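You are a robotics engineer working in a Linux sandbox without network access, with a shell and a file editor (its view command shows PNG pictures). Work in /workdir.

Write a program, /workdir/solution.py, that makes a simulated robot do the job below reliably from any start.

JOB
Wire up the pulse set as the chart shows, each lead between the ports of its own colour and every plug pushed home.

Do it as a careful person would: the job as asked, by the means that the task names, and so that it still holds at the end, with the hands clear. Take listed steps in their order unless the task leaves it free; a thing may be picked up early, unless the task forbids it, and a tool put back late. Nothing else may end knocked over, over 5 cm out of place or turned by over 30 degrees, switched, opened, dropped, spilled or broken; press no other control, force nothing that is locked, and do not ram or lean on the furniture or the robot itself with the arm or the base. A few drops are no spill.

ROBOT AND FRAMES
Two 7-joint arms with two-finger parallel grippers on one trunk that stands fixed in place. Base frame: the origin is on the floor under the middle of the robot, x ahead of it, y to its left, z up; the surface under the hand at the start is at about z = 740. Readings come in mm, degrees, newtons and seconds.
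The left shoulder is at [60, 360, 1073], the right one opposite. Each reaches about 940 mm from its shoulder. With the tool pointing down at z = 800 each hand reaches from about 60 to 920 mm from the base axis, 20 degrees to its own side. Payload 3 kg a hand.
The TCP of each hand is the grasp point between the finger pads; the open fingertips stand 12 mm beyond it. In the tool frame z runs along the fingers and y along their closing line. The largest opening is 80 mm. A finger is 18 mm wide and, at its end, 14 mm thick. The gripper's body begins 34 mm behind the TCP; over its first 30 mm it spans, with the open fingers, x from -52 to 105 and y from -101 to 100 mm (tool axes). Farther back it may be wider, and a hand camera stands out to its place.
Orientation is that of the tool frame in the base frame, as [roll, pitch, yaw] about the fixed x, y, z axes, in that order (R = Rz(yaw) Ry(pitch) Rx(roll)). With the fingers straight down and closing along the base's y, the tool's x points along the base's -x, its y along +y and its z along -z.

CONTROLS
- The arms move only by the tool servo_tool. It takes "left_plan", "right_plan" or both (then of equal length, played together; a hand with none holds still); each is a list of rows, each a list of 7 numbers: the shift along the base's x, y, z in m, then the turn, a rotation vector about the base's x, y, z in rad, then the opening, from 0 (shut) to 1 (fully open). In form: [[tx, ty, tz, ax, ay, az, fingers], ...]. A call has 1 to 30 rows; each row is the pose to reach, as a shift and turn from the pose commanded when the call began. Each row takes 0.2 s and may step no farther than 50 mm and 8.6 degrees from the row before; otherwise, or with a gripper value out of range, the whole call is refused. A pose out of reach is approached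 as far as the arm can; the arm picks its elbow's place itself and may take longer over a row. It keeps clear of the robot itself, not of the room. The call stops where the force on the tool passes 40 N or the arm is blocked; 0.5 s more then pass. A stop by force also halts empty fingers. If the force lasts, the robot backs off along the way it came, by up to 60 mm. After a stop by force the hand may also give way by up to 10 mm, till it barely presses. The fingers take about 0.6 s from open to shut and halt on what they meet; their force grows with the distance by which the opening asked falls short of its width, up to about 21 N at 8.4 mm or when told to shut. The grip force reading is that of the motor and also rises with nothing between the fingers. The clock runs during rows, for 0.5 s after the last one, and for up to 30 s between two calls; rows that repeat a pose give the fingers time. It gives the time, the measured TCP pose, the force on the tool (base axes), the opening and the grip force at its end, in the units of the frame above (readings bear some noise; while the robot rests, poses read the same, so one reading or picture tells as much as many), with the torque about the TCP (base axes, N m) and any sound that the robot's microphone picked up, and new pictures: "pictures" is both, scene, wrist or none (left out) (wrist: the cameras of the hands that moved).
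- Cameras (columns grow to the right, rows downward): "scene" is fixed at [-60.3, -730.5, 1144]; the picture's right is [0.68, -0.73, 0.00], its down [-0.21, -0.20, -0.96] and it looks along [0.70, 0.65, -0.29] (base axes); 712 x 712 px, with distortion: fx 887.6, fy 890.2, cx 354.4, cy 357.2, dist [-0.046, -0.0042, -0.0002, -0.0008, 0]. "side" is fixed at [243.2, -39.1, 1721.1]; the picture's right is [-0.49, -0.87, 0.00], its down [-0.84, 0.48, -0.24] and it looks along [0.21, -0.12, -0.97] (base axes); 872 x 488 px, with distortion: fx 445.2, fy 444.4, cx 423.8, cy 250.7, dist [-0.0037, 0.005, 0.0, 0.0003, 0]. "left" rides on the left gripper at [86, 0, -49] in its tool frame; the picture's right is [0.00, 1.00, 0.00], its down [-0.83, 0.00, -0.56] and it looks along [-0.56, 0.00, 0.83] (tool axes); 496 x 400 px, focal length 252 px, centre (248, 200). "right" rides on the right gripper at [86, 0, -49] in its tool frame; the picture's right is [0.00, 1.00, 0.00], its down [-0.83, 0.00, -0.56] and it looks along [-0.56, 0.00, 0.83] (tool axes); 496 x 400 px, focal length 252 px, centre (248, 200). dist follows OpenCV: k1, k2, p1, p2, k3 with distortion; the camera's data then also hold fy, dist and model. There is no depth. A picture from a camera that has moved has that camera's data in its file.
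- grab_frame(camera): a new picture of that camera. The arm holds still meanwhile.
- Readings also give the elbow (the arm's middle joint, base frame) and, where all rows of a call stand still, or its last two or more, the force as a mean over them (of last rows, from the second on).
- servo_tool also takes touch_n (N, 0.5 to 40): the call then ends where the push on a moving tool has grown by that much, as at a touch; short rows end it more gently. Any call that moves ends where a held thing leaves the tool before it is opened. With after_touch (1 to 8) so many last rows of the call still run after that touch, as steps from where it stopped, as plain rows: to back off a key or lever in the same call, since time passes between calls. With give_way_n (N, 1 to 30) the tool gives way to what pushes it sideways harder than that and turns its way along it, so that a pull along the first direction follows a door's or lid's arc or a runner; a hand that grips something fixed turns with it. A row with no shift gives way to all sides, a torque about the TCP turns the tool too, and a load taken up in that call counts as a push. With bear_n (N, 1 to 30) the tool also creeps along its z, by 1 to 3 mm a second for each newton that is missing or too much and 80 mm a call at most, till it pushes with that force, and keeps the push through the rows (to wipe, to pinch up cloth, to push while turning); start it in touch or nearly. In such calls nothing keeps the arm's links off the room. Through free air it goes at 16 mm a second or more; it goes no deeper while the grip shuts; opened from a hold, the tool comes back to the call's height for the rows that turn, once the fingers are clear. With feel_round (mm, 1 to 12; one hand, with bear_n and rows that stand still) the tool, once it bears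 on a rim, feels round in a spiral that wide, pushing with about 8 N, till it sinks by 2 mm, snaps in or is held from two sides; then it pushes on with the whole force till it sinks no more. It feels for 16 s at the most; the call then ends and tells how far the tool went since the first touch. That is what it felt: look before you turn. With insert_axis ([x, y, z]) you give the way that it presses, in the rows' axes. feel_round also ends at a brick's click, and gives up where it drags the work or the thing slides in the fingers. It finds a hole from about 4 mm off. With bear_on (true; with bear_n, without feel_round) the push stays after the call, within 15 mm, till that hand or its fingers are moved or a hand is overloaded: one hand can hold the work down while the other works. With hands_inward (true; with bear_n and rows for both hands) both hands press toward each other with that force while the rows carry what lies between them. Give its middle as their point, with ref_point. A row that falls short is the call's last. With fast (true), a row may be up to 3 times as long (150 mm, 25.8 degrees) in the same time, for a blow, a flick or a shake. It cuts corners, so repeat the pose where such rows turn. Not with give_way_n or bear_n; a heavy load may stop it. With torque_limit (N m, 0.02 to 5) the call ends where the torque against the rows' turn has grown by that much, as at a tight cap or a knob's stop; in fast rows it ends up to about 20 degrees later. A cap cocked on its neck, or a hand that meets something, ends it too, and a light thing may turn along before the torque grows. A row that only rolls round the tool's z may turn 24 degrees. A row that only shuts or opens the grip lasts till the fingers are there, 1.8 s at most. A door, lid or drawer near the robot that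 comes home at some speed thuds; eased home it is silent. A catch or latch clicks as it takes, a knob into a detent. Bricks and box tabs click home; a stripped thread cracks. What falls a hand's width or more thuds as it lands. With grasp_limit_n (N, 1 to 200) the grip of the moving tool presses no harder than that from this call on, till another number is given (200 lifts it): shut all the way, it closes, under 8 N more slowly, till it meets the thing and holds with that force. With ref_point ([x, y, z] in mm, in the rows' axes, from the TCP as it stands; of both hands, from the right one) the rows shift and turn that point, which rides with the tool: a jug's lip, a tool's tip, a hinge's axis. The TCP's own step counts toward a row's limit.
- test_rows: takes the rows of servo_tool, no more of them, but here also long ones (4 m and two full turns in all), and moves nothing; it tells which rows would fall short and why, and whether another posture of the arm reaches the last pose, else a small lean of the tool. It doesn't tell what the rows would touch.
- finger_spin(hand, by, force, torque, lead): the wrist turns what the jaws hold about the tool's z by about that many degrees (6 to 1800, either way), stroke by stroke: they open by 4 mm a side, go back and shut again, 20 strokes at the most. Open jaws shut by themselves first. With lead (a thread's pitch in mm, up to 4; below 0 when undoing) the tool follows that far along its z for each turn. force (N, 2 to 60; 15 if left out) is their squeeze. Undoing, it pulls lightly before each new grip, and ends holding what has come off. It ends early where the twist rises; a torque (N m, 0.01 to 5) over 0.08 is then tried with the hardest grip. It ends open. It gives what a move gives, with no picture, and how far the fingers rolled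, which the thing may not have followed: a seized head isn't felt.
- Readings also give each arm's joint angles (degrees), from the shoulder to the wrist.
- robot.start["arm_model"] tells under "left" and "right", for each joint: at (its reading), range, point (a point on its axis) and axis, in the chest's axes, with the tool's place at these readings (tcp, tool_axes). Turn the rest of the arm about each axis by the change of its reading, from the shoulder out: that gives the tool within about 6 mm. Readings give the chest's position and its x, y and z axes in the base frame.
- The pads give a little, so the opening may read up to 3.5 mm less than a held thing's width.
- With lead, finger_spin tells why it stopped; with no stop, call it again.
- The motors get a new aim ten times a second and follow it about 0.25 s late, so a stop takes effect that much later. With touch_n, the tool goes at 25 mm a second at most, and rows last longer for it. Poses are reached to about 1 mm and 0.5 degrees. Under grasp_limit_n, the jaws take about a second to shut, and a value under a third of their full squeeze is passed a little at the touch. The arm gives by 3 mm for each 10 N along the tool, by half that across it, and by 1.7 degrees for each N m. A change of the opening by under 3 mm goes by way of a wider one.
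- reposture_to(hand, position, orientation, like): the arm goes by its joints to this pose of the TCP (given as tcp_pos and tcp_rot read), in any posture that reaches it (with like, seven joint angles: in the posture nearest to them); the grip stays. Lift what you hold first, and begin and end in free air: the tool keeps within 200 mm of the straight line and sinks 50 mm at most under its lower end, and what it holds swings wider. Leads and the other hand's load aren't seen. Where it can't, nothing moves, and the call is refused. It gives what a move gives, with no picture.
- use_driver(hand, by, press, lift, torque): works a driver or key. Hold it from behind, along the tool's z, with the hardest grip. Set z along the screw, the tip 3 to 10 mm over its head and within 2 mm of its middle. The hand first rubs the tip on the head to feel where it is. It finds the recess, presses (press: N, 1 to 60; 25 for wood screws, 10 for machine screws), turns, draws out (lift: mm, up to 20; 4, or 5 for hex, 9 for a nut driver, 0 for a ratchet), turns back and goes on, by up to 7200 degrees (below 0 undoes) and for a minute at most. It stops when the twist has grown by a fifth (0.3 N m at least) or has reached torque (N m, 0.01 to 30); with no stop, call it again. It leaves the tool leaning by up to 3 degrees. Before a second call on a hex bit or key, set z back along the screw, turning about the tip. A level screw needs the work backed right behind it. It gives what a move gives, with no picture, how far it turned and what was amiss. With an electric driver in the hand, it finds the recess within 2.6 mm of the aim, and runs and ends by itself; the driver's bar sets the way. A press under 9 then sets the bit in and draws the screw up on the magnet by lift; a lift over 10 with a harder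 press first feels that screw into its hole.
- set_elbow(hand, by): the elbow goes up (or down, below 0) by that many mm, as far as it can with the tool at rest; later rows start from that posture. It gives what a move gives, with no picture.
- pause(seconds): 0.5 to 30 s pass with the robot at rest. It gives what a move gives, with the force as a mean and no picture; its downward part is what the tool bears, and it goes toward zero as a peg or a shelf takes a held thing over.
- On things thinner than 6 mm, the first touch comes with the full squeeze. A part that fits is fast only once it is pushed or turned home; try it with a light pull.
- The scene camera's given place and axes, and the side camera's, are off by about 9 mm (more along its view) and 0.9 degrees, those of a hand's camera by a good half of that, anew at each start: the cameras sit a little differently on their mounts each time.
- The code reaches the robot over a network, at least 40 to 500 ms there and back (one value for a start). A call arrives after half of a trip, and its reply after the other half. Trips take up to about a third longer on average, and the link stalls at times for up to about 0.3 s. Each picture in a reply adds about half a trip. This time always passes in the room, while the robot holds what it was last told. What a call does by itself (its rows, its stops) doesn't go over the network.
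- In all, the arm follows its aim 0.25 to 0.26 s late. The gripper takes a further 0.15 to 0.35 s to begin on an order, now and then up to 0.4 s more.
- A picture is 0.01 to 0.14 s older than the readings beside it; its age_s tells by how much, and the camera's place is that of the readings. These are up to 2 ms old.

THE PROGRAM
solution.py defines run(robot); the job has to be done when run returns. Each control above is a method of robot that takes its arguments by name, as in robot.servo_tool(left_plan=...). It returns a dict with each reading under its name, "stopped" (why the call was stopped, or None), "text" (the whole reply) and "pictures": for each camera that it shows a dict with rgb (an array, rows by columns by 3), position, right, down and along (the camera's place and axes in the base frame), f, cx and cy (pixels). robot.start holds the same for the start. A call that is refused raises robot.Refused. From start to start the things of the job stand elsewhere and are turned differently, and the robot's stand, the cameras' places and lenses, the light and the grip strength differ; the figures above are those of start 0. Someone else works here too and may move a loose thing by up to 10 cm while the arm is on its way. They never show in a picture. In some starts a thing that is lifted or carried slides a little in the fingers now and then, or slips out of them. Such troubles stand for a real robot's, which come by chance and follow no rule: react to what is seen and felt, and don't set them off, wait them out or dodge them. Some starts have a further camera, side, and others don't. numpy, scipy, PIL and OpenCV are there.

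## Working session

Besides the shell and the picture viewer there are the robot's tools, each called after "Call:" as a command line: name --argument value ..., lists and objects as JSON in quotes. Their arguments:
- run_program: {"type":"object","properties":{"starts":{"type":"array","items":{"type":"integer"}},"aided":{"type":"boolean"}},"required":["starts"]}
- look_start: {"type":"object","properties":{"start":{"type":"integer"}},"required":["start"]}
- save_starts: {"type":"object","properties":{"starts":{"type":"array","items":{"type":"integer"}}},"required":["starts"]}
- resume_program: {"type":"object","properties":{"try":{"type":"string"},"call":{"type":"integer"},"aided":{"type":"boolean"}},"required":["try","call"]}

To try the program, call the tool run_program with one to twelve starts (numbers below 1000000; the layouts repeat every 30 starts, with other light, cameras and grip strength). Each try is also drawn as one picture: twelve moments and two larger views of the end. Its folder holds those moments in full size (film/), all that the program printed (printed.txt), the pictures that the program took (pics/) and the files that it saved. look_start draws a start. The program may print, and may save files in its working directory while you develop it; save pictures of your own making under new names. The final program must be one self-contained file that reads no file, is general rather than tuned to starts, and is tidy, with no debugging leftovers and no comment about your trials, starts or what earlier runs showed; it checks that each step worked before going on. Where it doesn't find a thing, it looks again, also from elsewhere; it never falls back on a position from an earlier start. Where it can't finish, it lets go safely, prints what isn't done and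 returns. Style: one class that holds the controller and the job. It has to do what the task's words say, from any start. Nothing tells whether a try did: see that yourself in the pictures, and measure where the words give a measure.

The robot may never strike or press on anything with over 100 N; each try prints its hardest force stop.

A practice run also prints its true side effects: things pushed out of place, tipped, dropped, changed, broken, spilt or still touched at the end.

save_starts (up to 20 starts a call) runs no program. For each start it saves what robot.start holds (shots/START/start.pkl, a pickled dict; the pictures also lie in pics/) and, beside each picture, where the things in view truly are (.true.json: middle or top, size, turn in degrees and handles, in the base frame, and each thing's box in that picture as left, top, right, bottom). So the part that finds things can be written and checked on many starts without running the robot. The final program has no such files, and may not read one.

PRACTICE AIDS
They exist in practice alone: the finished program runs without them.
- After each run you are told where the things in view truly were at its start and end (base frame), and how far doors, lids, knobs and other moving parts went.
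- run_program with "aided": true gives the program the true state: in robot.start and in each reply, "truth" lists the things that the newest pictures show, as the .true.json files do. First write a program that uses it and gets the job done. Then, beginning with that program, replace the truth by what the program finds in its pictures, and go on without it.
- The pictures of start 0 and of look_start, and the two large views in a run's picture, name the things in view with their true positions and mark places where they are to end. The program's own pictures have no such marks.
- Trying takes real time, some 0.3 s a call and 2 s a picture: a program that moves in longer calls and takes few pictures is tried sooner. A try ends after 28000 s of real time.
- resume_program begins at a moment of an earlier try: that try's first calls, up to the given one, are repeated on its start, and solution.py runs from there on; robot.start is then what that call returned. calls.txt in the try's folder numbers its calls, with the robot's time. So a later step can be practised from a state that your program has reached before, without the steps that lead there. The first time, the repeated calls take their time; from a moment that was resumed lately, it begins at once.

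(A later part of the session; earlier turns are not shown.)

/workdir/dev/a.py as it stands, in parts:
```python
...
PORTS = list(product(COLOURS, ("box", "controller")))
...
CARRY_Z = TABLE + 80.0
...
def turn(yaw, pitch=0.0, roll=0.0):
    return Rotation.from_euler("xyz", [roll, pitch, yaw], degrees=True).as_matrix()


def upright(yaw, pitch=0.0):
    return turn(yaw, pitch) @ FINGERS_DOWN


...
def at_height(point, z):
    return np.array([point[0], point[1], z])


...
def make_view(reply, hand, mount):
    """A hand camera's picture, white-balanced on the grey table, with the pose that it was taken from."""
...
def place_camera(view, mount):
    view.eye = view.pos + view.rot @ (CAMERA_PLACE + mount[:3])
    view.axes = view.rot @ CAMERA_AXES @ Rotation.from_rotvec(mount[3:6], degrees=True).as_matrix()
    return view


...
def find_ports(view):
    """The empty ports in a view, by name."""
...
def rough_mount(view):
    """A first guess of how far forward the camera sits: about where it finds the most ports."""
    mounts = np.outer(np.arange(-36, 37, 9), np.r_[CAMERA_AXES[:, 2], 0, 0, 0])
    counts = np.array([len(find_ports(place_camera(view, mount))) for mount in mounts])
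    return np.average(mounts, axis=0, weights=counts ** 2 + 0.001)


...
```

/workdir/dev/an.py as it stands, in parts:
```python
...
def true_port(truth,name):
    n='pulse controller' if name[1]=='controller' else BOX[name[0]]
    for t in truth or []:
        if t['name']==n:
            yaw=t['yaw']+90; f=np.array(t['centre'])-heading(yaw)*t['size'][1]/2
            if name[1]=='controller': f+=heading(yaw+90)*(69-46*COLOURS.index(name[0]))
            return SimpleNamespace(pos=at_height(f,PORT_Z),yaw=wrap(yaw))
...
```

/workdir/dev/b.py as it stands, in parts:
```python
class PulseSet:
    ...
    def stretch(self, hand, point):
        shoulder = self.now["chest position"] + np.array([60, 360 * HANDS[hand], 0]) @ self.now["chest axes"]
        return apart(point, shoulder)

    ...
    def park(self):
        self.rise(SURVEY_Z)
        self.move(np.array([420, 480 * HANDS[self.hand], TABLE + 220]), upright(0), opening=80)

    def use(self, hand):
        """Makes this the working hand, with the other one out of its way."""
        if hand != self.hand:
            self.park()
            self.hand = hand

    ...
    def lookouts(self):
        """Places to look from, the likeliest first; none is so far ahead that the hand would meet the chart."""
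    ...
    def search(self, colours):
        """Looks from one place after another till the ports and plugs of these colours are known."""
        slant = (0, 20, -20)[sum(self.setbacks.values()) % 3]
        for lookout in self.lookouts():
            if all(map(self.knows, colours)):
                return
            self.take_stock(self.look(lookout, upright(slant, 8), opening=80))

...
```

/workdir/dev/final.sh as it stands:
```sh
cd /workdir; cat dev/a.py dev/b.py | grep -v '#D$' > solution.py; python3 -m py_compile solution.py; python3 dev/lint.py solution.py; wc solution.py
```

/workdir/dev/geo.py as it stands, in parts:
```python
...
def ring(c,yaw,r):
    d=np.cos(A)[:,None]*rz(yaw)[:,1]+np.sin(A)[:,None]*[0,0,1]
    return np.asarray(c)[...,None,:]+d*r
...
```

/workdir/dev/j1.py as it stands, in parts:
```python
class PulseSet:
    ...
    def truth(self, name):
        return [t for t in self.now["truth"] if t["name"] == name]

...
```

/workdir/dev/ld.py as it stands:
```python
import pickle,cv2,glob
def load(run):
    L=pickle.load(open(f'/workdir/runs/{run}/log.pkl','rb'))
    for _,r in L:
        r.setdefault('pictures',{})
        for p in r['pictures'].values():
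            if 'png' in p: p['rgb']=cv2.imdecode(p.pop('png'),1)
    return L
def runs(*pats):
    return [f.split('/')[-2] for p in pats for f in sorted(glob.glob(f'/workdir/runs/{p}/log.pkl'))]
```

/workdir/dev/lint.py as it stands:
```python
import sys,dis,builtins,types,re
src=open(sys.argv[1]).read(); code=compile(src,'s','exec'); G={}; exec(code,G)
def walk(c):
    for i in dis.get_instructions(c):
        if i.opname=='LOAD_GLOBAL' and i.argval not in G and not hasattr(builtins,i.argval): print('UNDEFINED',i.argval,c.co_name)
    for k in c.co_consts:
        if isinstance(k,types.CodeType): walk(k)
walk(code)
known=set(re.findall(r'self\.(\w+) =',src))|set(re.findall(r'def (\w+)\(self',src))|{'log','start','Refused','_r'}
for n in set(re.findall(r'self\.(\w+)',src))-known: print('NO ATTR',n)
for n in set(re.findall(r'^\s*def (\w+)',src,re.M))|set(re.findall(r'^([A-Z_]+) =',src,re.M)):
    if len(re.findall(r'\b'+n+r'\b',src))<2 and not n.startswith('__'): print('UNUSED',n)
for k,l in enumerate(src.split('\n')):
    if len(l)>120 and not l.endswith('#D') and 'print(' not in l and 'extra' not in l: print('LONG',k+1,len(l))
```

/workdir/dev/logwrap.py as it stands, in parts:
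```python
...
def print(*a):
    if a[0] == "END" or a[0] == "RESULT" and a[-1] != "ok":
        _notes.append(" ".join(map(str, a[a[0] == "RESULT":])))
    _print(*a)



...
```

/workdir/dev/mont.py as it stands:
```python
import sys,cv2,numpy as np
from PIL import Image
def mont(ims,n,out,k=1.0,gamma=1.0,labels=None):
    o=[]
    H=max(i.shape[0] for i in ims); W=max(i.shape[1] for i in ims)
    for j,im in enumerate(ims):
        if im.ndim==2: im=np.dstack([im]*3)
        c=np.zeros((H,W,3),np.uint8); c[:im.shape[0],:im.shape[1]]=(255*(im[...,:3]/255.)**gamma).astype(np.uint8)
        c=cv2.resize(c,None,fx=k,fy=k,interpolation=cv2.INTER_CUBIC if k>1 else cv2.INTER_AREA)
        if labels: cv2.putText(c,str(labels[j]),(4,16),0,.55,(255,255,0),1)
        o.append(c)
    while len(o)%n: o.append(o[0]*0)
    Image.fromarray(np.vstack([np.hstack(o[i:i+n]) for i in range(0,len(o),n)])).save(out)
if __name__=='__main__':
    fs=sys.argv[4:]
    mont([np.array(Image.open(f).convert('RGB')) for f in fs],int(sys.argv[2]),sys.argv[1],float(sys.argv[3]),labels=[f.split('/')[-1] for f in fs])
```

View /workdir/dev/m.png

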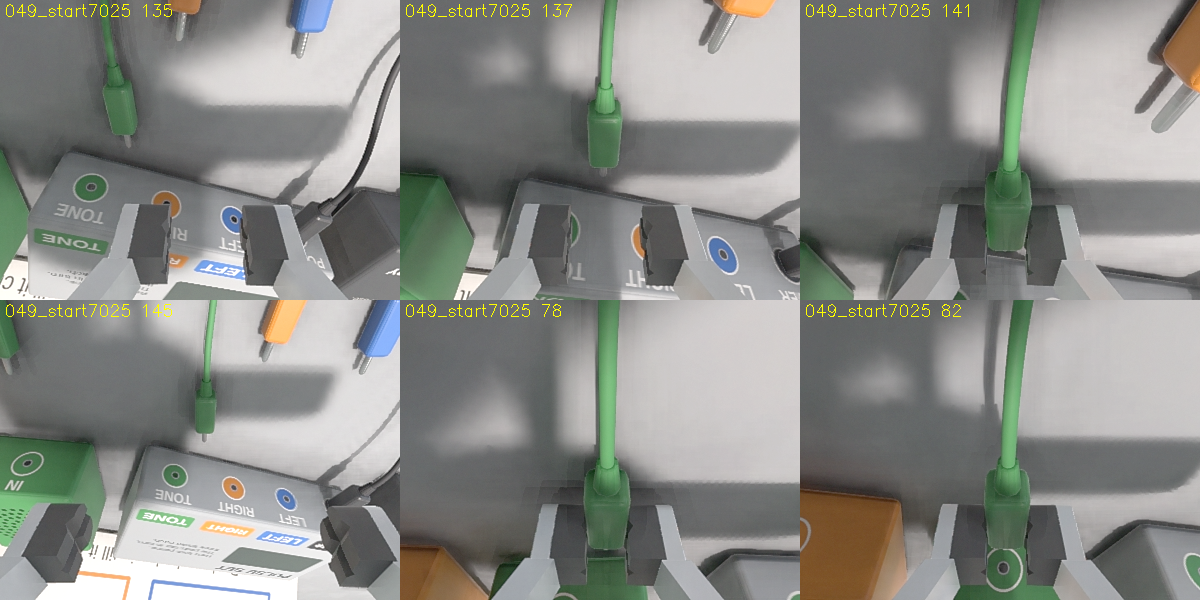

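```bash
cd /workdir; python3 - <<'E'
import re,glob,numpy as np
rows=[]
for f in sorted(glob.glob('runs/0[345]*/printed.txt')):
    M={};D={'left':[],'right':[]};R={'left':[],'right':[]};h=None
    for l in open(f):
        if l.startswith('MOUNT'):
            m=re.match(r'MOUNT (\w+) \[(.*)\] ([\d.]+) (\d+)',l); M[m.group(1)]=(np.array(m.group(2).split(),float),float(m.group(3)),int(m.group(4)))
        if l.startswith('CONNECT'): h='left' if ' left ' in l else 'right'
        if l.startswith('PLUG') and h:
            m=re.search(r'dz ([-\d.]+)',l); m and D[h].append(float(m.group(1)))
        if l.startswith('RING') and h:
            m=re.search(r'array\(\[([^\]]*)\]\), ([-\d.]+), ([-\d.]+)',l)
            if m: R[h].append([*map(float,m.group(1).split(','))][:2])
    for h in M:
        if D[h] and R[h]: rows.append((np.median(D[h]),*np.median(R[h],axis=0),f.split('/')[1],h,M[h]))
rows.sort(key=lambda r:r[1])
print(len(rows))
for r in rows[:10]+rows[-10:]: print("%.2f %.2f %.2f"%r[:3],*r[3:])
A=np.array([r[:3] for r in rows]); print(A.mean(0),A.std(0),np.corrcoef(A.T))
E
cat dev/an.py
```

```text
132
-1.90 -3.07 -0.26 049_start7025 right (array([-6.74, -1.92, 14.29, -0.53, -0.55,  0.07]), 0.12, 10)
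-0.90 -2.38 -0.10 049_start7015 left (array([-13.35,   1.16,  11.09,  -0.08,   0.06,   0.14]), 0.17, 8)
-0.50 -1.77 0.32 049_start7015 right (array([-1.66, -0.11, -3.38,  0.62, -0.23, -0.  ]), 0.15, 13)
-0.65 -1.29 -0.13 038_start3022 left (array([ 4.95,  2.41, -3.22,  0.26, -0.44,  0.62]), 0.16, 13)
-0.80 -1.21 -0.35 038_start3024 right (array([-7.35, -1.75, -0.14, -0.25,  0.08,  0.01]), 0.17, 14)
-0.50 -1.21 -0.20 035_start3006 left (array([-6.95, -4.62,  6.43, -0.35,  0.21, -0.09]), 0.27, 14)
-0.60 -1.21 -0.13 049_start7019 left (array([ 3.92,  1.36,  8.28, -0.26, -0.14, -0.28]), 0.16, 11)
-0.40 -1.03 0.03 035_start3021 left (array([ 2.23, -0.2 ,  2.24, -0.66, -0.43,  0.04]), 0.17, 7)
-1.60 -1.02 0.22 035_start3020 right (array([ 0.42, -0.83, -3.12,  0.13,  0.19,  0.27]), 0.23, 13)
-0.60 -0.90 -0.18 049_start7019 right (array([ 1.86,  4.55, -6.6 ,  0.15, -0.06, -0.08]), 0.17, 15)
1.00 1.01 -0.26 038_start3022 right (array([  6.3 ,   4.56, -12.05,   0.14,  -0.4 ,  -0.05]), 0.09, 15)
1.70 1.07 -0.19 035_start3012 right (array([ 6.78, -6.31, -4.29, -0.47,  0.36,  0.41]), 0.14, 15)
0.75 1.12 0.01 038_start3023 left (array([-1.23,  0.69,  0.02, -0.14, -0.36,  0.1 ]), 0.17, 14)
1.70 1.23 -0.40 038_start3012 right (array([ 6.83, -6.36, -4.23, -0.46,  0.39,  0.51]), 0.12, 15)
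0.80 1.27 -0.24 035_start3014 right (array([ 7.45, -3.15, -8.08, -0.25,  0.12,  0.26]), 0.16, 13)
0.50 1.35 0.04 038_start3028 left (array([ 1.17,  0.68,  5.16,  0.61, -0.4 ,  0.47]), 0.19, 13)
0.40 1.35 0.38 039_start4039 right (array([-5.06,  1.5 , 11.23, -0.06,  0.37, -0.29]), 0.11, 10)
0.45 1.36 -0.23 038_start3026 left (array([-3.99,  2.03,  5.88,  0.15,  0.41, -0.31]), 0.22, 14)
0.30 1.62 0.44 049_start7088 left (array([ 1.46, -7.17, 10.77,  0.49,  0.09,  0.02]), 0.2, 15)
1.50 2.19 0.17 035_start3018 left (array([-2.19, -0.26,  2.72,  0.34, -0.71,  0.13]), 0.22, 11)
[ 0.08598485  0.07647727 -0.00352273] [0.58053379 0.69537453 0.18965053] [[1.         0.71657864 0.03030914]
 [0.71657864 1.         0.07578805]
 [0.03030914 0.07578805 1.        ]]
import sys,re
exec(open('/workdir/dev/a.py').read())
from ld import *
from mont import mont
np.set_printoptions(suppress=True,linewidth=200,legacy='1.25')
BOX={'black':'battery pack','blue':'blue palm pad','orange':'orange palm pad','green':'tone speaker'}
def mounts(run):
    M={h:np.zeros(6) for h in HANDS}
    for l in open(f'/workdir/runs/{run}/printed.txt'):
        m=re.match(r'MOUNT (\w+) \[(.*?)\]',l)
        if m: M[m[1]]=np.array(m[2].split(),float)
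    return M
def true_plugs(truth,colour):
    return [SimpleNamespace(colour=colour,pos=np.array(t["centre"])-heading(t["yaw"]+90)*(PIN[colour]/2-6),yaw=wrap(t["yaw"]+90),rot=turn(t['yaw']+90),tilt=t['tilt'],raw=t) for t in truth or [] if t['name']==colour+' plug']
def true_port(truth,name):
    n='pulse controller' if name[1]=='controller' else BOX[name[0]]
    for t in truth or []:
        if t['name']==n:
            yaw=t['yaw']+90; f=np.array(t['centre'])-heading(yaw)*t['size'][1]/2
            if name[1]=='controller': f+=heading(yaw+90)*(69-46*COLOURS.index(name[0]))
            return SimpleNamespace(pos=at_height(f,PORT_Z),yaw=wrap(yaw))
def draw(v,plugs=(),k=1):
    im=cv2.resize((255*np.clip(v.rgb/200,0,1)**.6).astype(np.uint8),None,fx=k,fy=k,interpolation=cv2.INTER_CUBIC)
    for p in plugs:
        for q in project(v,outline(v,p)[0]): cv2.circle(im,tuple(int(x) for x in np.round((q+.5)*k-.5)),1,(255,0,0),-1)
    return im
def crop(v,pos,plugs=(),k=3,s=45):
    c=np.round(project(v,pos)).astype(int); im=np.pad(draw(v,plugs,k),((s*k,s*k),(s*k,s*k),(0,0)))
    c=np.clip(c,0,[495,399])
    return im[c[1]*k:(c[1]+2*s)*k,c[0]*k:(c[0]+2*s)*k].copy()
def jobs(run):
    """call index -> (name, hand)"""
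    out={};cur=None
    for l in open(f'/workdir/runs/{run}/printed.txt'):
        m=re.match(r"CONNECT \('(\w+)', '(\w+)'\) (\w+)",l)
        if m: cur=((m[1],m[2]),m[3])
        m=re.match(r'\s+#(\d+)',l)
        if m: out[int(m[1])]=cur
    return out
```

```bash
cd /workdir; cat dev/ld.py; cat > dev/e4.py <<'E'


class PulseSet(PulseSet):
    def calibrate(self):
        for lookout in self.lookouts():
            view = self.look(lookout, upright(0, 8), opening=80)
            guess = rough_mount(view)
            ports = find_ports(place_camera(view, guess))
            self.ports.update(ports)
            if len(ports) < 2:
                continue
            port = min(ports.values(), key=lambda ring: self.stretch(self.hand, ring.pos) - 200 * ring.on_grey)
            print("GUESS", self.hand, guess.round(3), len(self.robot.log))
            for swing, back, aside, up in ((0, 80, 0, 40), (-35, 25, 0, 0), (0, 25, 0, 0), (35, 25, 0, 0),
                                           (35, 25, -50, 0), (35, 25, 50, 0), (0, 25, 60, 0), (0, 25, -60, 0), (-35, 25, -50, 0), (-35, 25, 50, 0),
                                           (0, 70, 0, 0), (0, -15, 0, 0)):
                yaw = port.yaw + swing
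                self.look(at_height(port.pos + turn(yaw) @ (-back, aside, 0), CARRY_Z + up), upright(yaw))
            return

    def look(self, *a, **k):
        return super().look(*a, **k)

    def wire_up(self):
        self.use("right")
        self.park()
        for hand in ("right", "left"):
            self.use(hand)
            self.calibrate()
E
cat dev/a.py dev/b.py dev/e4.py dev/logwrap.py > solution.py; python3 -m py_compile solution.py
```

```text
import pickle,cv2,glob
def load(run):
    L=pickle.load(open(f'/workdir/runs/{run}/log.pkl','rb'))
    for _,r in L:
        r.setdefault('pictures',{})
        for p in r['pictures'].values():
            if 'png' in p: p['rgb']=cv2.imdecode(p.pop('png'),1)
    return L
def runs(*pats):
    return [f.split('/')[-2] for p in pats for f in sorted(glob.glob(f'/workdir/runs/{p}/log.pkl'))]
```

Call:
run_program --starts '[7025,7015,3018,3012,6008,7088,3022,3020,4039,7019]' --aided true

```text
start 7025: the program ran to its end; ended at 107 s after 33 calls; force stops 0; side effects: none; picture: runs/050_start7025/film.png
truly, at the start (base frame, mm): black lead middle [459.0, 201.0, 743.0]; black plug middle [531.0, 127.0, 746.0], turned -109.0 degrees; black plug middle [562.0, 215.0, 746.0], turned -109.0 degrees; blue lead middle [367.0, 130.0, 742.0]; blue plug middle [541.0, 47.0, 746.0], turned -76.0 degrees; blue plug middle [479.0, 288.0, 746.0], turned -76.0 degrees; orange lead middle [406.0, -138.0, 742.0]; orange plug middle [546.0, -5.0, 746.0], turned -87.0 degrees; orange plug middle [561.0, -254.0, 746.0], turned -87.0 degrees; green lead middle [523.0, -65.0, 743.0]; green plug middle [620.0, -23.0, 746.0], turned -93.0 degrees; green plug middle [615.0, -116.0, 746.0], turned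 -93.0 degrees; orange palm pad middle [713.0, -236.0, 770.0], turned -96.0 degrees; tone speaker middle [715.0, -131.0, 765.0], turned -84.0 degrees; yellow peg middle [420.0, 441.0, 761.0], turned 90.0 degrees; blue peg middle [380.0, 441.0, 761.0], turned 90.0 degrees
truly, at the end (base frame, mm): black lead middle [459.0, 201.0, 743.0]; black plug middle [531.0, 127.0, 746.0], turned -109.0 degrees; black plug middle [562.0, 215.0, 746.0], turned -109.0 degrees; blue lead middle [367.0, 130.0, 742.0]; blue plug middle [541.0, 47.0, 746.0], turned -76.0 degrees; blue plug middle [479.0, 288.0, 746.0], turned -76.0 degrees; orange lead middle [406.0, -138.0, 742.0]; orange plug middle [546.0, -5.0, 746.0], turned -87.0 degrees; orange plug middle [561.0, -254.0, 746.0], turned -87.0 degrees; green lead middle [523.0, -65.0, 743.0]; green plug middle [620.0, -23.0, 746.0], turned -93.0 degrees; green plug middle [615.0, -116.0, 746.0], turned -93.0 degrees; white peg middle [420.0, 477.0, 761.0], turned 90.0 degrees; red peg middle [420.0, 513.0, 761.0], turned 90.0 degrees; yellow peg middle [420.0, 441.0, 761.0], turned 90.0 degrees; orange peg middle [380.0, 477.0, 761.0], turned 90.0 degrees
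                                                                                                                                                                                                                                                                                                                                                                                                                                                                                                                                                                                                                                                                                                                                                                                                                                                                                                                                                                                                                                                                                                                                                                                                                                                                                                                                                                                                                                                                                                                                                                                                                                                                                                                                                                                                                                                                                                                                                                                                                                                                                                                                                                                                                                                                                                                                                                                                                                                                                                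                                                                                           
END 0 0

start 7015: the program ran to its end; ended at 105 s after 33 calls; force stops 0; side effects: none; picture: runs/050_start7015/film.png
truly, at the start (base frame, mm): black lead middle [429.0, 79.0, 743.0]; black plug middle [500.0, 5.0, 746.0], turned -110.0 degrees; black plug middle [531.0, 92.0, 746.0], turned -110.0 degrees; blue lead middle [339.0, 132.0, 742.0]; blue plug middle [412.0, -47.0, 746.0], turned -118.0 degrees; blue plug middle [529.0, 173.0, 746.0], turned -118.0 degrees; orange lead middle [333.0, -235.0, 742.0]; orange plug middle [479.0, -108.0, 746.0], turned -89.0 degrees; orange plug middle [484.0, -357.0, 746.0], turned -89.0 degrees; green lead middle [406.0, -200.0, 743.0]; green plug middle [507.0, -169.0, 746.0], turned -99.0 degrees; green plug middle [492.0, -261.0, 746.0], turned -99.0 degrees; tone speaker middle [636.0, -238.0, 765.0], turned -96.0 degrees; orange palm pad middle [679.0, -352.0, 770.0], turned -89.0 degrees; blue palm pad middle [654.0, 194.0, 770.0], turned -89.0 degrees; battery pack middle [670.0, 96.0, 763.0], turned -87.0 degrees
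truly, at the end (base frame, mm): black lead middle [429.0, 79.0, 743.0]; black plug middle [500.0, 5.0, 746.0], turned -110.0 degrees; black plug middle [531.0, 92.0, 746.0], turned -110.0 degrees; blue lead middle [339.0, 132.0, 742.0]; blue plug middle [412.0, -47.0, 746.0], turned -118.0 degrees; blue plug middle [529.0, 173.0, 746.0], turned -118.0 degrees; orange lead middle [333.0, -235.0, 742.0]; orange plug middle [479.0, -108.0, 746.0], turned -89.0 degrees; orange plug middle [484.0, -357.0, 746.0], turned -89.0 degrees; green lead middle [406.0, -200.0, 743.0]; green plug middle [507.0, -169.0, 746.0], turned -99.0 degrees; green plug middle [492.0, -261.0, 746.0], turned -99.0 degrees; purple peg middle [370.0, 449.0, 761.0], turned 90.0 degrees; red peg middle [370.0, 413.0, 761.0], turned 90.0 degrees; green peg middle [330.0, 449.0, 761.0], turned 90.0 degrees; pink peg middle [330.0, 413.0, 761.0], turned 90.0 degrees
                                                                                                                                                                                                                                                                                                                                                                                                                                                                                                                                                                                                                                                                                                                                                                                                                                                                                                                                                                                                                                                                                                                                                                                                                                                                                                                                                                                                                                                                                                         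                                                                                                                                                                                                                                                                                                                                                                                                                                                                                                                                                                                                                                                                                                                                                                                                                                                                                                                                                                                                                                                                                  
END 0 0

start 3018: the program ran to its end; ended at 103 s after 33 calls; force stops 0; side effects: none; picture: runs/050_start3018/film.png
truly, at the start (base frame, mm): black lead middle [437.0, 154.0, 743.0]; black plug middle [523.0, 97.0, 746.0], turned -97.0 degrees; black plug middle [534.0, 189.0, 746.0], turned -97.0 degrees; blue lead middle [334.0, 210.0, 742.0]; blue plug middle [426.0, 40.0, 746.0], turned -112.0 degrees; blue plug middle [517.0, 271.0, 746.0], turned -112.0 degrees; orange lead middle [385.0, -120.0, 742.0]; orange plug middle [539.0, -3.0, 746.0], turned -93.0 degrees; orange plug middle [528.0, -251.0, 746.0], turned -93.0 degrees; green lead middle [434.0, -86.0, 743.0]; green plug middle [536.0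, -58.0, 746.0], turned -101.0 degrees; green plug middle [519.0, -149.0, 746.0], turned -101.0 degrees; tone speaker middle [652.0, -128.0, 765.0], turned -84.0 degrees; battery pack middle [670.0, 197.0, 763.0], turned -85.0 degrees; blue palm pad middle [674.0, 302.0, 770.0], turned -85.0 degrees; orange palm pad middle [678.0, -236.0, 770.0], turned -97.0 degrees
truly, at the end (base frame, mm): black lead middle [437.0, 154.0, 743.0]; black plug middle [523.0, 97.0, 746.0], turned -97.0 degrees; black plug middle [534.0, 189.0, 746.0], turned -97.0 degrees; blue lead middle [334.0, 210.0, 742.0]; blue plug middle [426.0, 40.0, 746.0], turned -112.0 degrees; blue plug middle [517.0, 271.0, 746.0], turned -112.0 degrees; orange lead middle [385.0, -120.0, 742.0]; orange plug middle [539.0, -3.0, 746.0], turned -93.0 degrees; orange plug middle [528.0, -251.0, 746.0], turned -93.0 degrees; green lead middle [434.0, -86.0, 743.0]; green plug middle [536.0, -58.0, 746.0], turned -101.0 degrees; green plug middle [519.0, -149.0, 746.0], turned -101.0 degrees; white peg middle [370.0, 477.0, 761.0], turned 90.0 degrees; red peg middle [370.0, 513.0, 761.0], turned 90.0 degrees; yellow peg middle [370.0, 441.0, 761.0], turned 90.0 degrees; purple peg middle [370.0, 549.0, 761.0], turned 90.0 degrees
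                                                                                                                                                                                                                                                                                                                                                                                                                                                                                                                                                                                                                                                                                                                                                                                                                                                                                                                                                                                                                                                                                                                                                                                                                                                                                                                                                                                                                                                                                                                                                                                                                                                                                                                                                                                                                                                                                                                                                                                                                                                                                                                                                                                                                                                                                                                                                                                                                                                                                                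                                                                                           
END 0 0

start 3012: the program ran to its end; ended at 134 s after 35 calls; force stops 0; side effects: none; picture: runs/050_start3012/film.png
truly, at the start (base frame, mm): black lead middle [526.0, 154.0, 743.0]; black plug middle [610.0, 95.0, 746.0], turned -99.0 degrees; black plug middle [624.0, 186.0, 746.0], turned -99.0 degrees; blue lead middle [457.0, 119.0, 742.0]; blue plug middle [602.0, -9.0, 746.0], turned -91.0 degrees; blue plug middle [608.0, 240.0, 746.0], turned -91.0 degrees; orange lead middle [464.0, -165.0, 742.0]; orange plug middle [611.0, -40.0, 746.0], turned -90.0 degrees; orange plug middle [612.0, -289.0, 746.0], turned -90.0 degrees; green lead middle [524.0, -156.0, 743.0]; green plug middle [629.0, -141.0, 746.0], turned -108.0 degrees; green plug middle [600.0, -229.0, 746.0], turned -108.0 degrees; orange palm pad middle [759.0, -310.0, 770.0], turned -100.0 degrees; tone speaker middle [780.0, -182.0, 765.0], turned -99.0 degrees; yellow peg middle [470.0, 391.0, 761.0], turned 90.0 degrees; blue peg middle [430.0, 391.0, 761.0], turned 90.0 degrees
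truly, at the end (base frame, mm): black lead middle [526.0, 154.0, 743.0]; black plug middle [610.0, 95.0, 746.0], turned -99.0 degrees; black plug middle [624.0, 186.0, 746.0], turned -99.0 degrees; blue lead middle [457.0, 119.0, 742.0]; blue plug middle [602.0, -9.0, 746.0], turned -91.0 degrees; blue plug middle [608.0, 240.0, 746.0], turned -91.0 degrees; orange lead middle [464.0, -165.0, 742.0]; orange plug middle [611.0, -40.0, 746.0], turned -90.0 degrees; orange plug middle [612.0, -289.0, 746.0], turned -90.0 degrees; green lead middle [524.0, -156.0, 743.0]; green plug middle [629.0, -141.0, 746.0], turned -108.0 degrees; green plug middle [600.0, -229.0, 746.0], turned -108.0 degrees; pink peg middle [430.0, 463.0, 761.0], turned 90.0 degrees; green peg middle [430.0, 499.0, 761.0], turned 90.0 degrees; red peg middle [470.0, 463.0, 761.0], turned 90.0 degrees; purple peg middle [470.0, 499.0, 761.0], turned 90.0 degrees
                                                                                                                                                                                                                                                                                                                                                                                                                                                                                                                                                                                                                                                                                                                                                                                                                                                                                                                                                                                                                                                                                                                                                                                                                                                                                                                                                                                                                                                                                                          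                                                                                                                                                                                                                                                                                                                                                                                                                                                                                                                                                                                                                                                                                                                                                                                                                                                                                                                                                                                                                                                                                 
END 0 0

start 6008: the program ran to its end; ended at 110 s after 33 calls; force stops 0; side effects: none; picture: runs/050_start6008/film.png
truly, at the start (base frame, mm): black lead middle [434.0, 152.0, 743.0]; black plug middle [520.0, 95.0, 746.0], turned -97.0 degrees; black plug middle [531.0, 188.0, 746.0], turned -97.0 degrees; blue lead middle [324.0, 130.0, 743.0]; blue plug middle [464.0, -4.0, 746.0], turned -92.0 degrees; blue plug middle [480.0, 244.0, 746.0], turned -94.0 degrees; orange lead middle [371.0, -76.0, 742.0]; orange plug middle [560.0, -34.0, 746.0], turned -118.0 degrees; orange plug middle [444.0, -254.0, 746.0], turned -118.0 degrees; green lead middle [440.0, -162.0, 743.0]; green plug middle [520.0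, -93.0, 746.0], turned -76.0 degrees; green plug middle [543.0, -183.0, 746.0], turned -76.0 degrees; blue palm pad middle [667.0, 266.0, 770.0], turned -85.0 degrees; orange palm pad middle [660.0, -289.0, 770.0], turned -96.0 degrees; battery pack middle [675.0, 144.0, 763.0], turned -87.0 degrees; tone speaker middle [659.0, -179.0, 765.0], turned -98.0 degrees
truly, at the end (base frame, mm): black lead middle [434.0, 152.0, 743.0]; black plug middle [520.0, 95.0, 746.0], turned -97.0 degrees; black plug middle [531.0, 188.0, 746.0], turned -97.0 degrees; blue lead middle [324.0, 130.0, 743.0]; blue plug middle [464.0, -4.0, 746.0], turned -92.0 degrees; blue plug middle [480.0, 244.0, 746.0], turned -94.0 degrees; orange lead middle [371.0, -76.0, 742.0]; orange plug middle [560.0, -34.0, 746.0], turned -118.0 degrees; orange plug middle [444.0, -254.0, 746.0], turned -118.0 degrees; green lead middle [440.0, -162.0, 743.0]; green plug middle [520.0, -93.0, 746.0], turned -76.0 degrees; green plug middle [543.0, -183.0, 746.0], turned -76.0 degrees; red peg middle [370.0, 463.0, 761.0], turned 90.0 degrees; purple peg middle [370.0, 499.0, 761.0], turned 90.0 degrees; white peg middle [370.0, 427.0, 761.0], turned 90.0 degrees; bear arm middle [443.0, 450.0, 748.0], turned -86.0 degrees
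                                                                                                                                                                                                                                                                                                                                                                                                                                                                                                                                                                                                                                                                                                                                                                                                                                                                                                                                                                                                                                                                                                                                                                                                                                                                                                                                                                                                                                                                                                                                                                                                                                                                                                                                                                                                                                                                                                                                                                                                                                                                                                                                                                                                                                                                                                                                                                                                                                                                                                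                                                                                           
END 0 0

start 7088: the program ran to its end; ended at 102 s after 33 calls; force stops 0; side effects: none; picture: runs/050_start7088/film.png
truly, at the start (base frame, mm): black lead middle [434.0, 152.0, 743.0]; black plug middle [520.0, 95.0, 746.0], turned -97.0 degrees; black plug middle [531.0, 188.0, 746.0], turned -97.0 degrees; blue lead middle [324.0, 129.0, 743.0]; blue plug middle [464.0, -5.0, 746.0], turned -92.0 degrees; blue plug middle [480.0, 244.0, 746.0], turned -94.0 degrees; orange lead middle [371.0, -76.0, 742.0]; orange plug middle [560.0, -34.0, 746.0], turned -118.0 degrees; orange plug middle [444.0, -254.0, 746.0], turned -118.0 degrees; green lead middle [440.0, -162.0, 743.0]; green plug middle [520.0, -93.0, 746.0], turned -76.0 degrees; green plug middle [543.0, -184.0, 746.0], turned -76.0 degrees; orange palm pad middle [660.0, -289.0, 770.0], turned -96.0 degrees; tone speaker middle [659.0, -179.0, 765.0], turned -98.0 degrees; blue palm pad middle [667.0, 265.0, 770.0], turned -85.0 degrees; battery pack middle [675.0, 144.0, 763.0], turned -87.0 degrees
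truly, at the end (base frame, mm): black lead middle [434.0, 152.0, 743.0]; black plug middle [520.0, 95.0, 746.0], turned -97.0 degrees; black plug middle [531.0, 188.0, 746.0], turned -97.0 degrees; blue lead middle [324.0, 129.0, 743.0]; blue plug middle [464.0, -5.0, 746.0], turned -92.0 degrees; blue plug middle [480.0, 244.0, 746.0], turned -94.0 degrees; orange lead middle [371.0, -76.0, 742.0]; orange plug middle [560.0, -34.0, 746.0], turned -118.0 degrees; orange plug middle [444.0, -254.0, 746.0], turned -118.0 degrees; green lead middle [440.0, -162.0, 743.0]; green plug middle [520.0, -93.0, 746.0], turned -76.0 degrees; green plug middle [543.0, -184.0, 746.0], turned -76.0 degrees; red peg middle [370.0, 463.0, 761.0], turned 90.0 degrees; purple peg middle [370.0, 499.0, 761.0], turned 90.0 degrees; white peg middle [370.0, 427.0, 761.0], turned 90.0 degrees; bear arm middle [443.0, 450.0, 748.0], turned -86.0 degrees
                                                                                                                                                                                                                                                                                                                                                                                                                                                                                                                                                                                                                                                                                                                                                                                                                                                                                                                                                                                                                                                                                                                                                                                                                                                                                                                                                                                                                                                                                                           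                                                                                                                                                                                                                                                                                                                                                                                                                                                                                                                                                                                                                                                                                                                                                                                                                                                                                                                                                                                                                                                                                
END 0 0

start 3022: the program ran to its end; ended at 106 s after 33 calls; force stops 0; side effects: none; picture: runs/050_start3022/film.png
truly, at the start (base frame, mm): black lead middle [353.0, -56.0, 743.0]; black plug middle [455.0, -70.0, 746.0], turned -71.0 degrees; black plug middle [425.0, 18.0, 746.0], turned -71.0 degrees; blue lead middle [429.0, 111.0, 743.0]; blue plug middle [543.0, -18.0, 746.0], turned -105.0 degrees; blue plug middle [606.0, 223.0, 746.0], turned -105.0 degrees; orange lead middle [363.0, -243.0, 742.0]; orange plug middle [502.0, -108.0, 746.0], turned -86.0 degrees; orange plug middle [519.0, -357.0, 746.0], turned -86.0 degrees; green lead middle [412.0, -193.0, 743.0]; green plug middle [509.0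, -152.0, 746.0], turned -93.0 degrees; green plug middle [504.0, -245.0, 746.0], turned -93.0 degrees; orange palm pad middle [690.0, -343.0, 770.0], turned -86.0 degrees; tone speaker middle [656.0, -236.0, 765.0], turned -92.0 degrees; battery pack middle [670.0, 96.0, 763.0], turned -85.0 degrees; blue palm pad middle [739.0, 220.0, 770.0], turned -76.0 degrees
truly, at the end (base frame, mm): black lead middle [353.0, -56.0, 743.0]; black plug middle [455.0, -70.0, 746.0], turned -71.0 degrees; black plug middle [425.0, 18.0, 746.0], turned -71.0 degrees; blue lead middle [429.0, 111.0, 743.0]; blue plug middle [543.0, -18.0, 746.0], turned -105.0 degrees; blue plug middle [606.0, 223.0, 746.0], turned -105.0 degrees; orange lead middle [363.0, -243.0, 742.0]; orange plug middle [502.0, -108.0, 746.0], turned -86.0 degrees; orange plug middle [519.0, -357.0, 746.0], turned -86.0 degrees; green lead middle [412.0, -193.0, 743.0]; green plug middle [509.0, -152.0, 746.0], turned -93.0 degrees; green plug middle [504.0, -245.0, 746.0], turned -93.0 degrees; red peg middle [370.0, 413.0, 761.0], turned 90.0 degrees; white peg middle [370.0, 377.0, 761.0], turned 90.0 degrees; bear arm middle [443.0, 400.0, 748.0], turned -86.0 degrees; peg block middle [350.0, 395.0, 748.0], turned -90.0 degrees
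                                                                                                                                                                                                                                                                                                                                                                                                                                                                                                                                                                                                                                                                                                                                                                                                                                                                                                                                                                                                                                                                                                                                                                                                                                                                                                                                                                                                                                                                                                                                                                                                                                                                                                                                                                                                                                                                                                                                                                                                                                                                                                                                                                                                                                                                                                                                                                                                                                                                                                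                                                                                           
END 0 0

start 3020: the program ran to its end; ended at 120 s after 33 calls; force stops 0; side effects: none; picture: runs/050_start3020/film.png
truly, at the start (base frame, mm): black lead middle [375.0, 84.0, 745.0]; black plug middle [460.0, 27.0, 746.0], turned -98.0 degrees; black plug middle [473.0, 119.0, 746.0], turned -95.0 degrees; blue lead middle [418.0, 227.0, 742.0]; blue plug middle [558.0, 93.0, 746.0], turned -94.0 degrees; blue plug middle [575.0, 341.0, 746.0], turned -94.0 degrees; orange lead middle [353.0, -26.0, 742.0]; orange plug middle [544.0, 5.0, 746.0], turned -121.0 degrees; orange plug middle [416.0, -209.0, 746.0], turned -121.0 degrees; green lead middle [404.0, -115.0, 743.0]; green plug middle [491.0, -56.0, 746.0], turned -82.0 degrees; green plug middle [504.0, -148.0, 746.0], turned -82.0 degrees; battery pack middle [666.0, 181.0, 763.0], turned -86.0 degrees; blue palm pad middle [712.0, 325.0, 770.0], turned -76.0 degrees; yellow peg middle [370.0, 441.0, 761.0], turned 90.0 degrees; tone speaker middle [656.0, -134.0, 765.0], turned -86.0 degrees
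truly, at the end (base frame, mm): black lead middle [375.0, 84.0, 745.0]; black plug middle [460.0, 27.0, 746.0], turned -98.0 degrees; black plug middle [473.0, 119.0, 746.0], turned -95.0 degrees; blue lead middle [418.0, 227.0, 742.0]; blue plug middle [558.0, 93.0, 746.0], turned -94.0 degrees; blue plug middle [575.0, 341.0, 746.0], turned -94.0 degrees; orange lead middle [353.0, -26.0, 742.0]; orange plug middle [544.0, 5.0, 746.0], turned -121.0 degrees; orange plug middle [416.0, -209.0, 746.0], turned -121.0 degrees; green lead middle [404.0, -115.0, 743.0]; green plug middle [491.0, -56.0, 746.0], turned -82.0 degrees; green plug middle [504.0, -148.0, 746.0], turned -82.0 degrees; white peg middle [370.0, 477.0, 761.0], turned 90.0 degrees; red peg middle [370.0, 513.0, 761.0], turned 90.0 degrees; yellow peg middle [370.0, 441.0, 761.0], turned 90.0 degrees; bear arm middle [443.0, 500.0, 748.0], turned -86.0 degrees
                                                                                                                                                                                                                                                                                                                                                                                                                                                                                                                                                                                                                                                                                                                                                                                                                                                                                                                                                                                                                                                                                                                                                                                                                                                                                                                                                                                                                                                                                                              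                                                                                                                                                                                                                                                                                                                                                                                                                                                                                                                                                                                                                                                                                                                                                                                                                                                                                                                                                                                                                                                                             
END 0 0

start 4039: the program ran to its end; ended at 108 s after 33 calls; force stops 0; side effects: none; picture: runs/050_start4039/film.png
truly, at the start (base frame, mm): black lead middle [314.0, 133.0, 743.0]; black plug middle [399.0, 74.0, 746.0], turned -98.0 degrees; black plug middle [412.0, 166.0, 746.0], turned -98.0 degrees; blue lead middle [323.0, 149.0, 742.0]; blue plug middle [496.0, 62.0, 746.0], turned -77.0 degrees; blue plug middle [438.0, 304.0, 746.0], turned -77.0 degrees; orange lead middle [294.0, -120.0, 742.0]; orange plug middle [420.0, 26.0, 746.0], turned -81.0 degrees; orange plug middle [460.0, -219.0, 746.0], turned -81.0 degrees; green lead middle [381.0, -71.0, 743.0]; green plug middle [486.0, -57.0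, 746.0], turned -109.0 degrees; green plug middle [456.0, -145.0, 746.0], turned -109.0 degrees; blue palm pad middle [660.0, 331.0, 770.0], turned -67.0 degrees; orange palm pad middle [626.0, -242.0, 770.0], turned -92.0 degrees; tone speaker middle [637.0, -132.0, 765.0], turned -108.0 degrees; battery pack middle [600.0, 197.0, 763.0], turned -90.0 degrees
truly, at the end (base frame, mm): black lead middle [314.0, 133.0, 743.0]; black plug middle [399.0, 74.0, 746.0], turned -98.0 degrees; black plug middle [412.0, 166.0, 746.0], turned -98.0 degrees; blue lead middle [323.0, 149.0, 742.0]; blue plug middle [496.0, 62.0, 746.0], turned -77.0 degrees; blue plug middle [438.0, 304.0, 746.0], turned -77.0 degrees; orange lead middle [294.0, -120.0, 742.0]; orange plug middle [420.0, 26.0, 746.0], turned -81.0 degrees; orange plug middle [460.0, -219.0, 746.0], turned -81.0 degrees; green lead middle [381.0, -71.0, 743.0]; green plug middle [486.0, -57.0, 746.0], turned -109.0 degrees; green plug middle [456.0, -145.0, 746.0], turned -109.0 degrees; bear arm middle [393.0, 500.0, 748.0], turned -86.0 degrees; white peg middle [320.0, 477.0, 761.0], turned 90.0 degrees; red peg middle [320.0, 513.0, 761.0], turned 90.0 degrees; yellow peg middle [320.0, 441.0, 761.0], turned 90.0 degrees
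                                                                                                                                                                                                                                                                                                                                                                                                                                                                                                                                                                                                                                                                                                                                                                                                                                                                                                                                                                                                                                                                                                                                                                                                                                                                                                                                                                                                                                                                                                                                                                                                                                                                                                                                                                                                                                                                                                                                                                                                                                                                                                                                                                                                                                                                                                                                                                                                                                                                                                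                                                                                           
END 0 0

start 7019: the program ran to its end; ended at 115 s after 33 calls; force stops 0; side effects: none; picture: runs/050_start7019/film.png
truly, at the start (base frame, mm): black lead middle [361.0, 103.0, 743.0]; black plug middle [458.0, 66.0, 746.0], turned -84.0 degrees; black plug middle [449.0, 158.0, 746.0], turned -84.0 degrees; blue lead middle [282.0, 185.0, 742.0]; blue plug middle [385.0, 21.0, 746.0], turned -108.0 degrees; blue plug middle [461.0, 258.0, 746.0], turned -108.0 degrees; orange lead middle [335.0, -189.0, 742.0]; orange plug middle [461.0, -43.0, 746.0], turned -81.0 degrees; orange plug middle [501.0, -289.0, 746.0], turned -81.0 degrees; green lead middle [332.0, -129.0, 743.0]; green plug middle [430.0, -90.0, 746.0], turned -95.0 degrees; green plug middle [423.0, -183.0, 746.0], turned -95.0 degrees; blue palm pad middle [636.0, 268.0, 770.0], turned -81.0 degrees; battery pack middle [588.0, 148.0, 763.0], turned -90.0 degrees; tone speaker middle [578.0, -181.0, 765.0], turned -86.0 degrees; bear body middle [508.0, 454.0, 754.0], turned -82.0 degrees
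truly, at the end (base frame, mm): black lead middle [361.0, 103.0, 743.0]; black plug middle [458.0, 66.0, 746.0], turned -84.0 degrees; black plug middle [449.0, 158.0, 746.0], turned -84.0 degrees; blue lead middle [282.0, 185.0, 742.0]; blue plug middle [385.0, 21.0, 746.0], turned -108.0 degrees; blue plug middle [461.0, 258.0, 746.0], turned -108.0 degrees; orange lead middle [335.0, -189.0, 742.0]; orange plug middle [461.0, -43.0, 746.0], turned -81.0 degrees; orange plug middle [501.0, -289.0, 746.0], turned -81.0 degrees; green lead middle [332.0, -129.0, 743.0]; green plug middle [430.0, -90.0, 746.0], turned -95.0 degrees; green plug middle [423.0, -183.0, 746.0], turned -95.0 degrees; bear arm middle [393.0, 450.0, 748.0], turned -86.0 degrees; red peg middle [320.0, 463.0, 761.0], turned 90.0 degrees; purple peg middle [320.0, 499.0, 761.0], turned 90.0 degrees; white peg middle [320.0, 427.0, 761.0], turned 90.0 degrees
                                                                                                                                                                                                                                                                                                                                                                                                                                                                                                                                                                                                                                                                                                                                                                                                                                                                                                                                                                                                                                                                                                                                                                                                                                                                                                                                                                                                                                                                                                          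                                                                                                                                                                                                                                                                                                                                                                                                                                                                                                                                                                                                                                                                                                                                                                                                                                                                                                                                                                                                                                                                                 
END 0 0
```

```bash
cd /workdir; sh dev/final.sh; cd dev; cat > an20.py <<'E'
from an import *
import pickle
out={}
for run in runs('050_*'):
    L=load(run)
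    for l in open(f'/workdir/runs/{run}/printed.txt'):
        m=re.match(r'GUESS (\w+) \[(.*?)\] (\d+)',l)
        if not m: continue
        h=m[1]; g=np.array(m[2].split(),float); k=int(m[3])
        S=[];truth={}
        for j in range(-1,12):
            r=L[k+j][1]
            for t in r.get('truth') or []: truth[t['name']]=t
            v=make_view(r,h,g)
            P=find_ports(v)
            lv=SimpleNamespace(f=v.f,centre=v.centre,pos=v.pos,rot=v.rot)
            for n,ring in P.items():
                ring.view=lv; S.append((j,n,ring))
        T={n:true_port(list(truth.values()),n) for n in PORTS}
        out[run,h]=(g,S,T)
        print(run,h,g[:3],[sum(j==i for j,_,_ in S) for i in range(-1,12)],flush=True)
pickle.dump(out,open('cal20.pkl','wb'))
E
OMP_NUM_THREADS=1 python3 an20.py
```

```text
  920  5213 43763 solution.py
050_start3012 right [ 1.38   0.    -2.029] [3, 4, 4, 4, 3, 2, 4, 5, 4, 3, 4, 3, 4]
050_start3012 left [ 5.885  0.    -8.651] [4, 6, 3, 5, 3, 5, 4, 4, 6, 5, 2, 3, 4]
050_start3018 right [-4.477  0.     6.58 ] [3, 6, 3, 4, 3, 4, 4, 4, 4, 4, 5, 3, 4]
050_start3018 left [-3.336  0.     4.903] [4, 6, 3, 3, 4, 4, 3, 4, 4, 4, 2, 3, 4]
050_start3020 right [-2.53   0.     3.719] [3, 4, 3, 5, 3, 2, 4, 4, 4, 2, 4, 3, 3]
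050_start3020 left [-2.764  0.     4.063] [6, 5, 2, 3, 3, 5, 3, 3, 4, 4, 2, 3, 3]
050_start3022 right [ 6.211  0.    -9.129] [3, 4, 3, 5, 3, 2, 4, 4, 3, 3, 5, 3, 4]
050_start3022 left [ 0.945  0.    -1.389] [4, 5, 2, 4, 4, 4, 4, 3, 4, 4, 2, 4, 3]
050_start4039 right [-8.01   0.    11.774] [6, 5, 4, 3, 3, 4, 4, 5, 3, 4, 4, 4, 4]
050_start4039 left [-8.683  0.    12.762] [6, 6, 2, 4, 3, 4, 3, 4, 4, 4, 4, 3, 3]
050_start6008 right [-3.221  0.     4.735] [4, 4, 3, 4, 4, 1, 5, 4, 3, 3, 4, 3, 4]
050_start6008 left [-13.935   0.     20.483] [5, 5, 1, 4, 4, 5, 3, 3, 3, 3, 3, 3, 2]
050_start7015 right [-5.193  0.     7.634] [4, 4, 3, 4, 3, 1, 4, 4, 2, 3, 4, 3, 3]
050_start7015 left [-7.551  0.    11.099] [4, 5, 1, 2, 2, 5, 1, 2, 3, 3, 2, 3, 2]
050_start7019 right [ 2.953  0.    -4.34 ] [5, 4, 3, 5, 3, 3, 4, 4, 4, 4, 4, 3, 3]
050_start7019 left [-5.886  0.     8.651] [6, 5, 1, 2, 3, 5, 2, 2, 4, 3, 3, 4, 3]
050_start7025 right [-17.699   0.     26.015] [2, 4, 2, 2, 3, 1, 2, 3, 2, 2, 3, 2, 3]
050_start7025 left [-4.196  0.     6.168] [6, 6, 4, 4, 3, 4, 4, 3, 4, 4, 1, 3, 4]
050_start7088 right [ 2.531  0.    -3.72 ] [4, 5, 3, 5, 4, 2, 4, 4, 3, 3, 4, 3, 4]
050_start7088 left [-9.595  0.    14.103] [5, 5, 3, 4, 4, 4, 3, 3, 4, 3, 3, 4, 4]
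```

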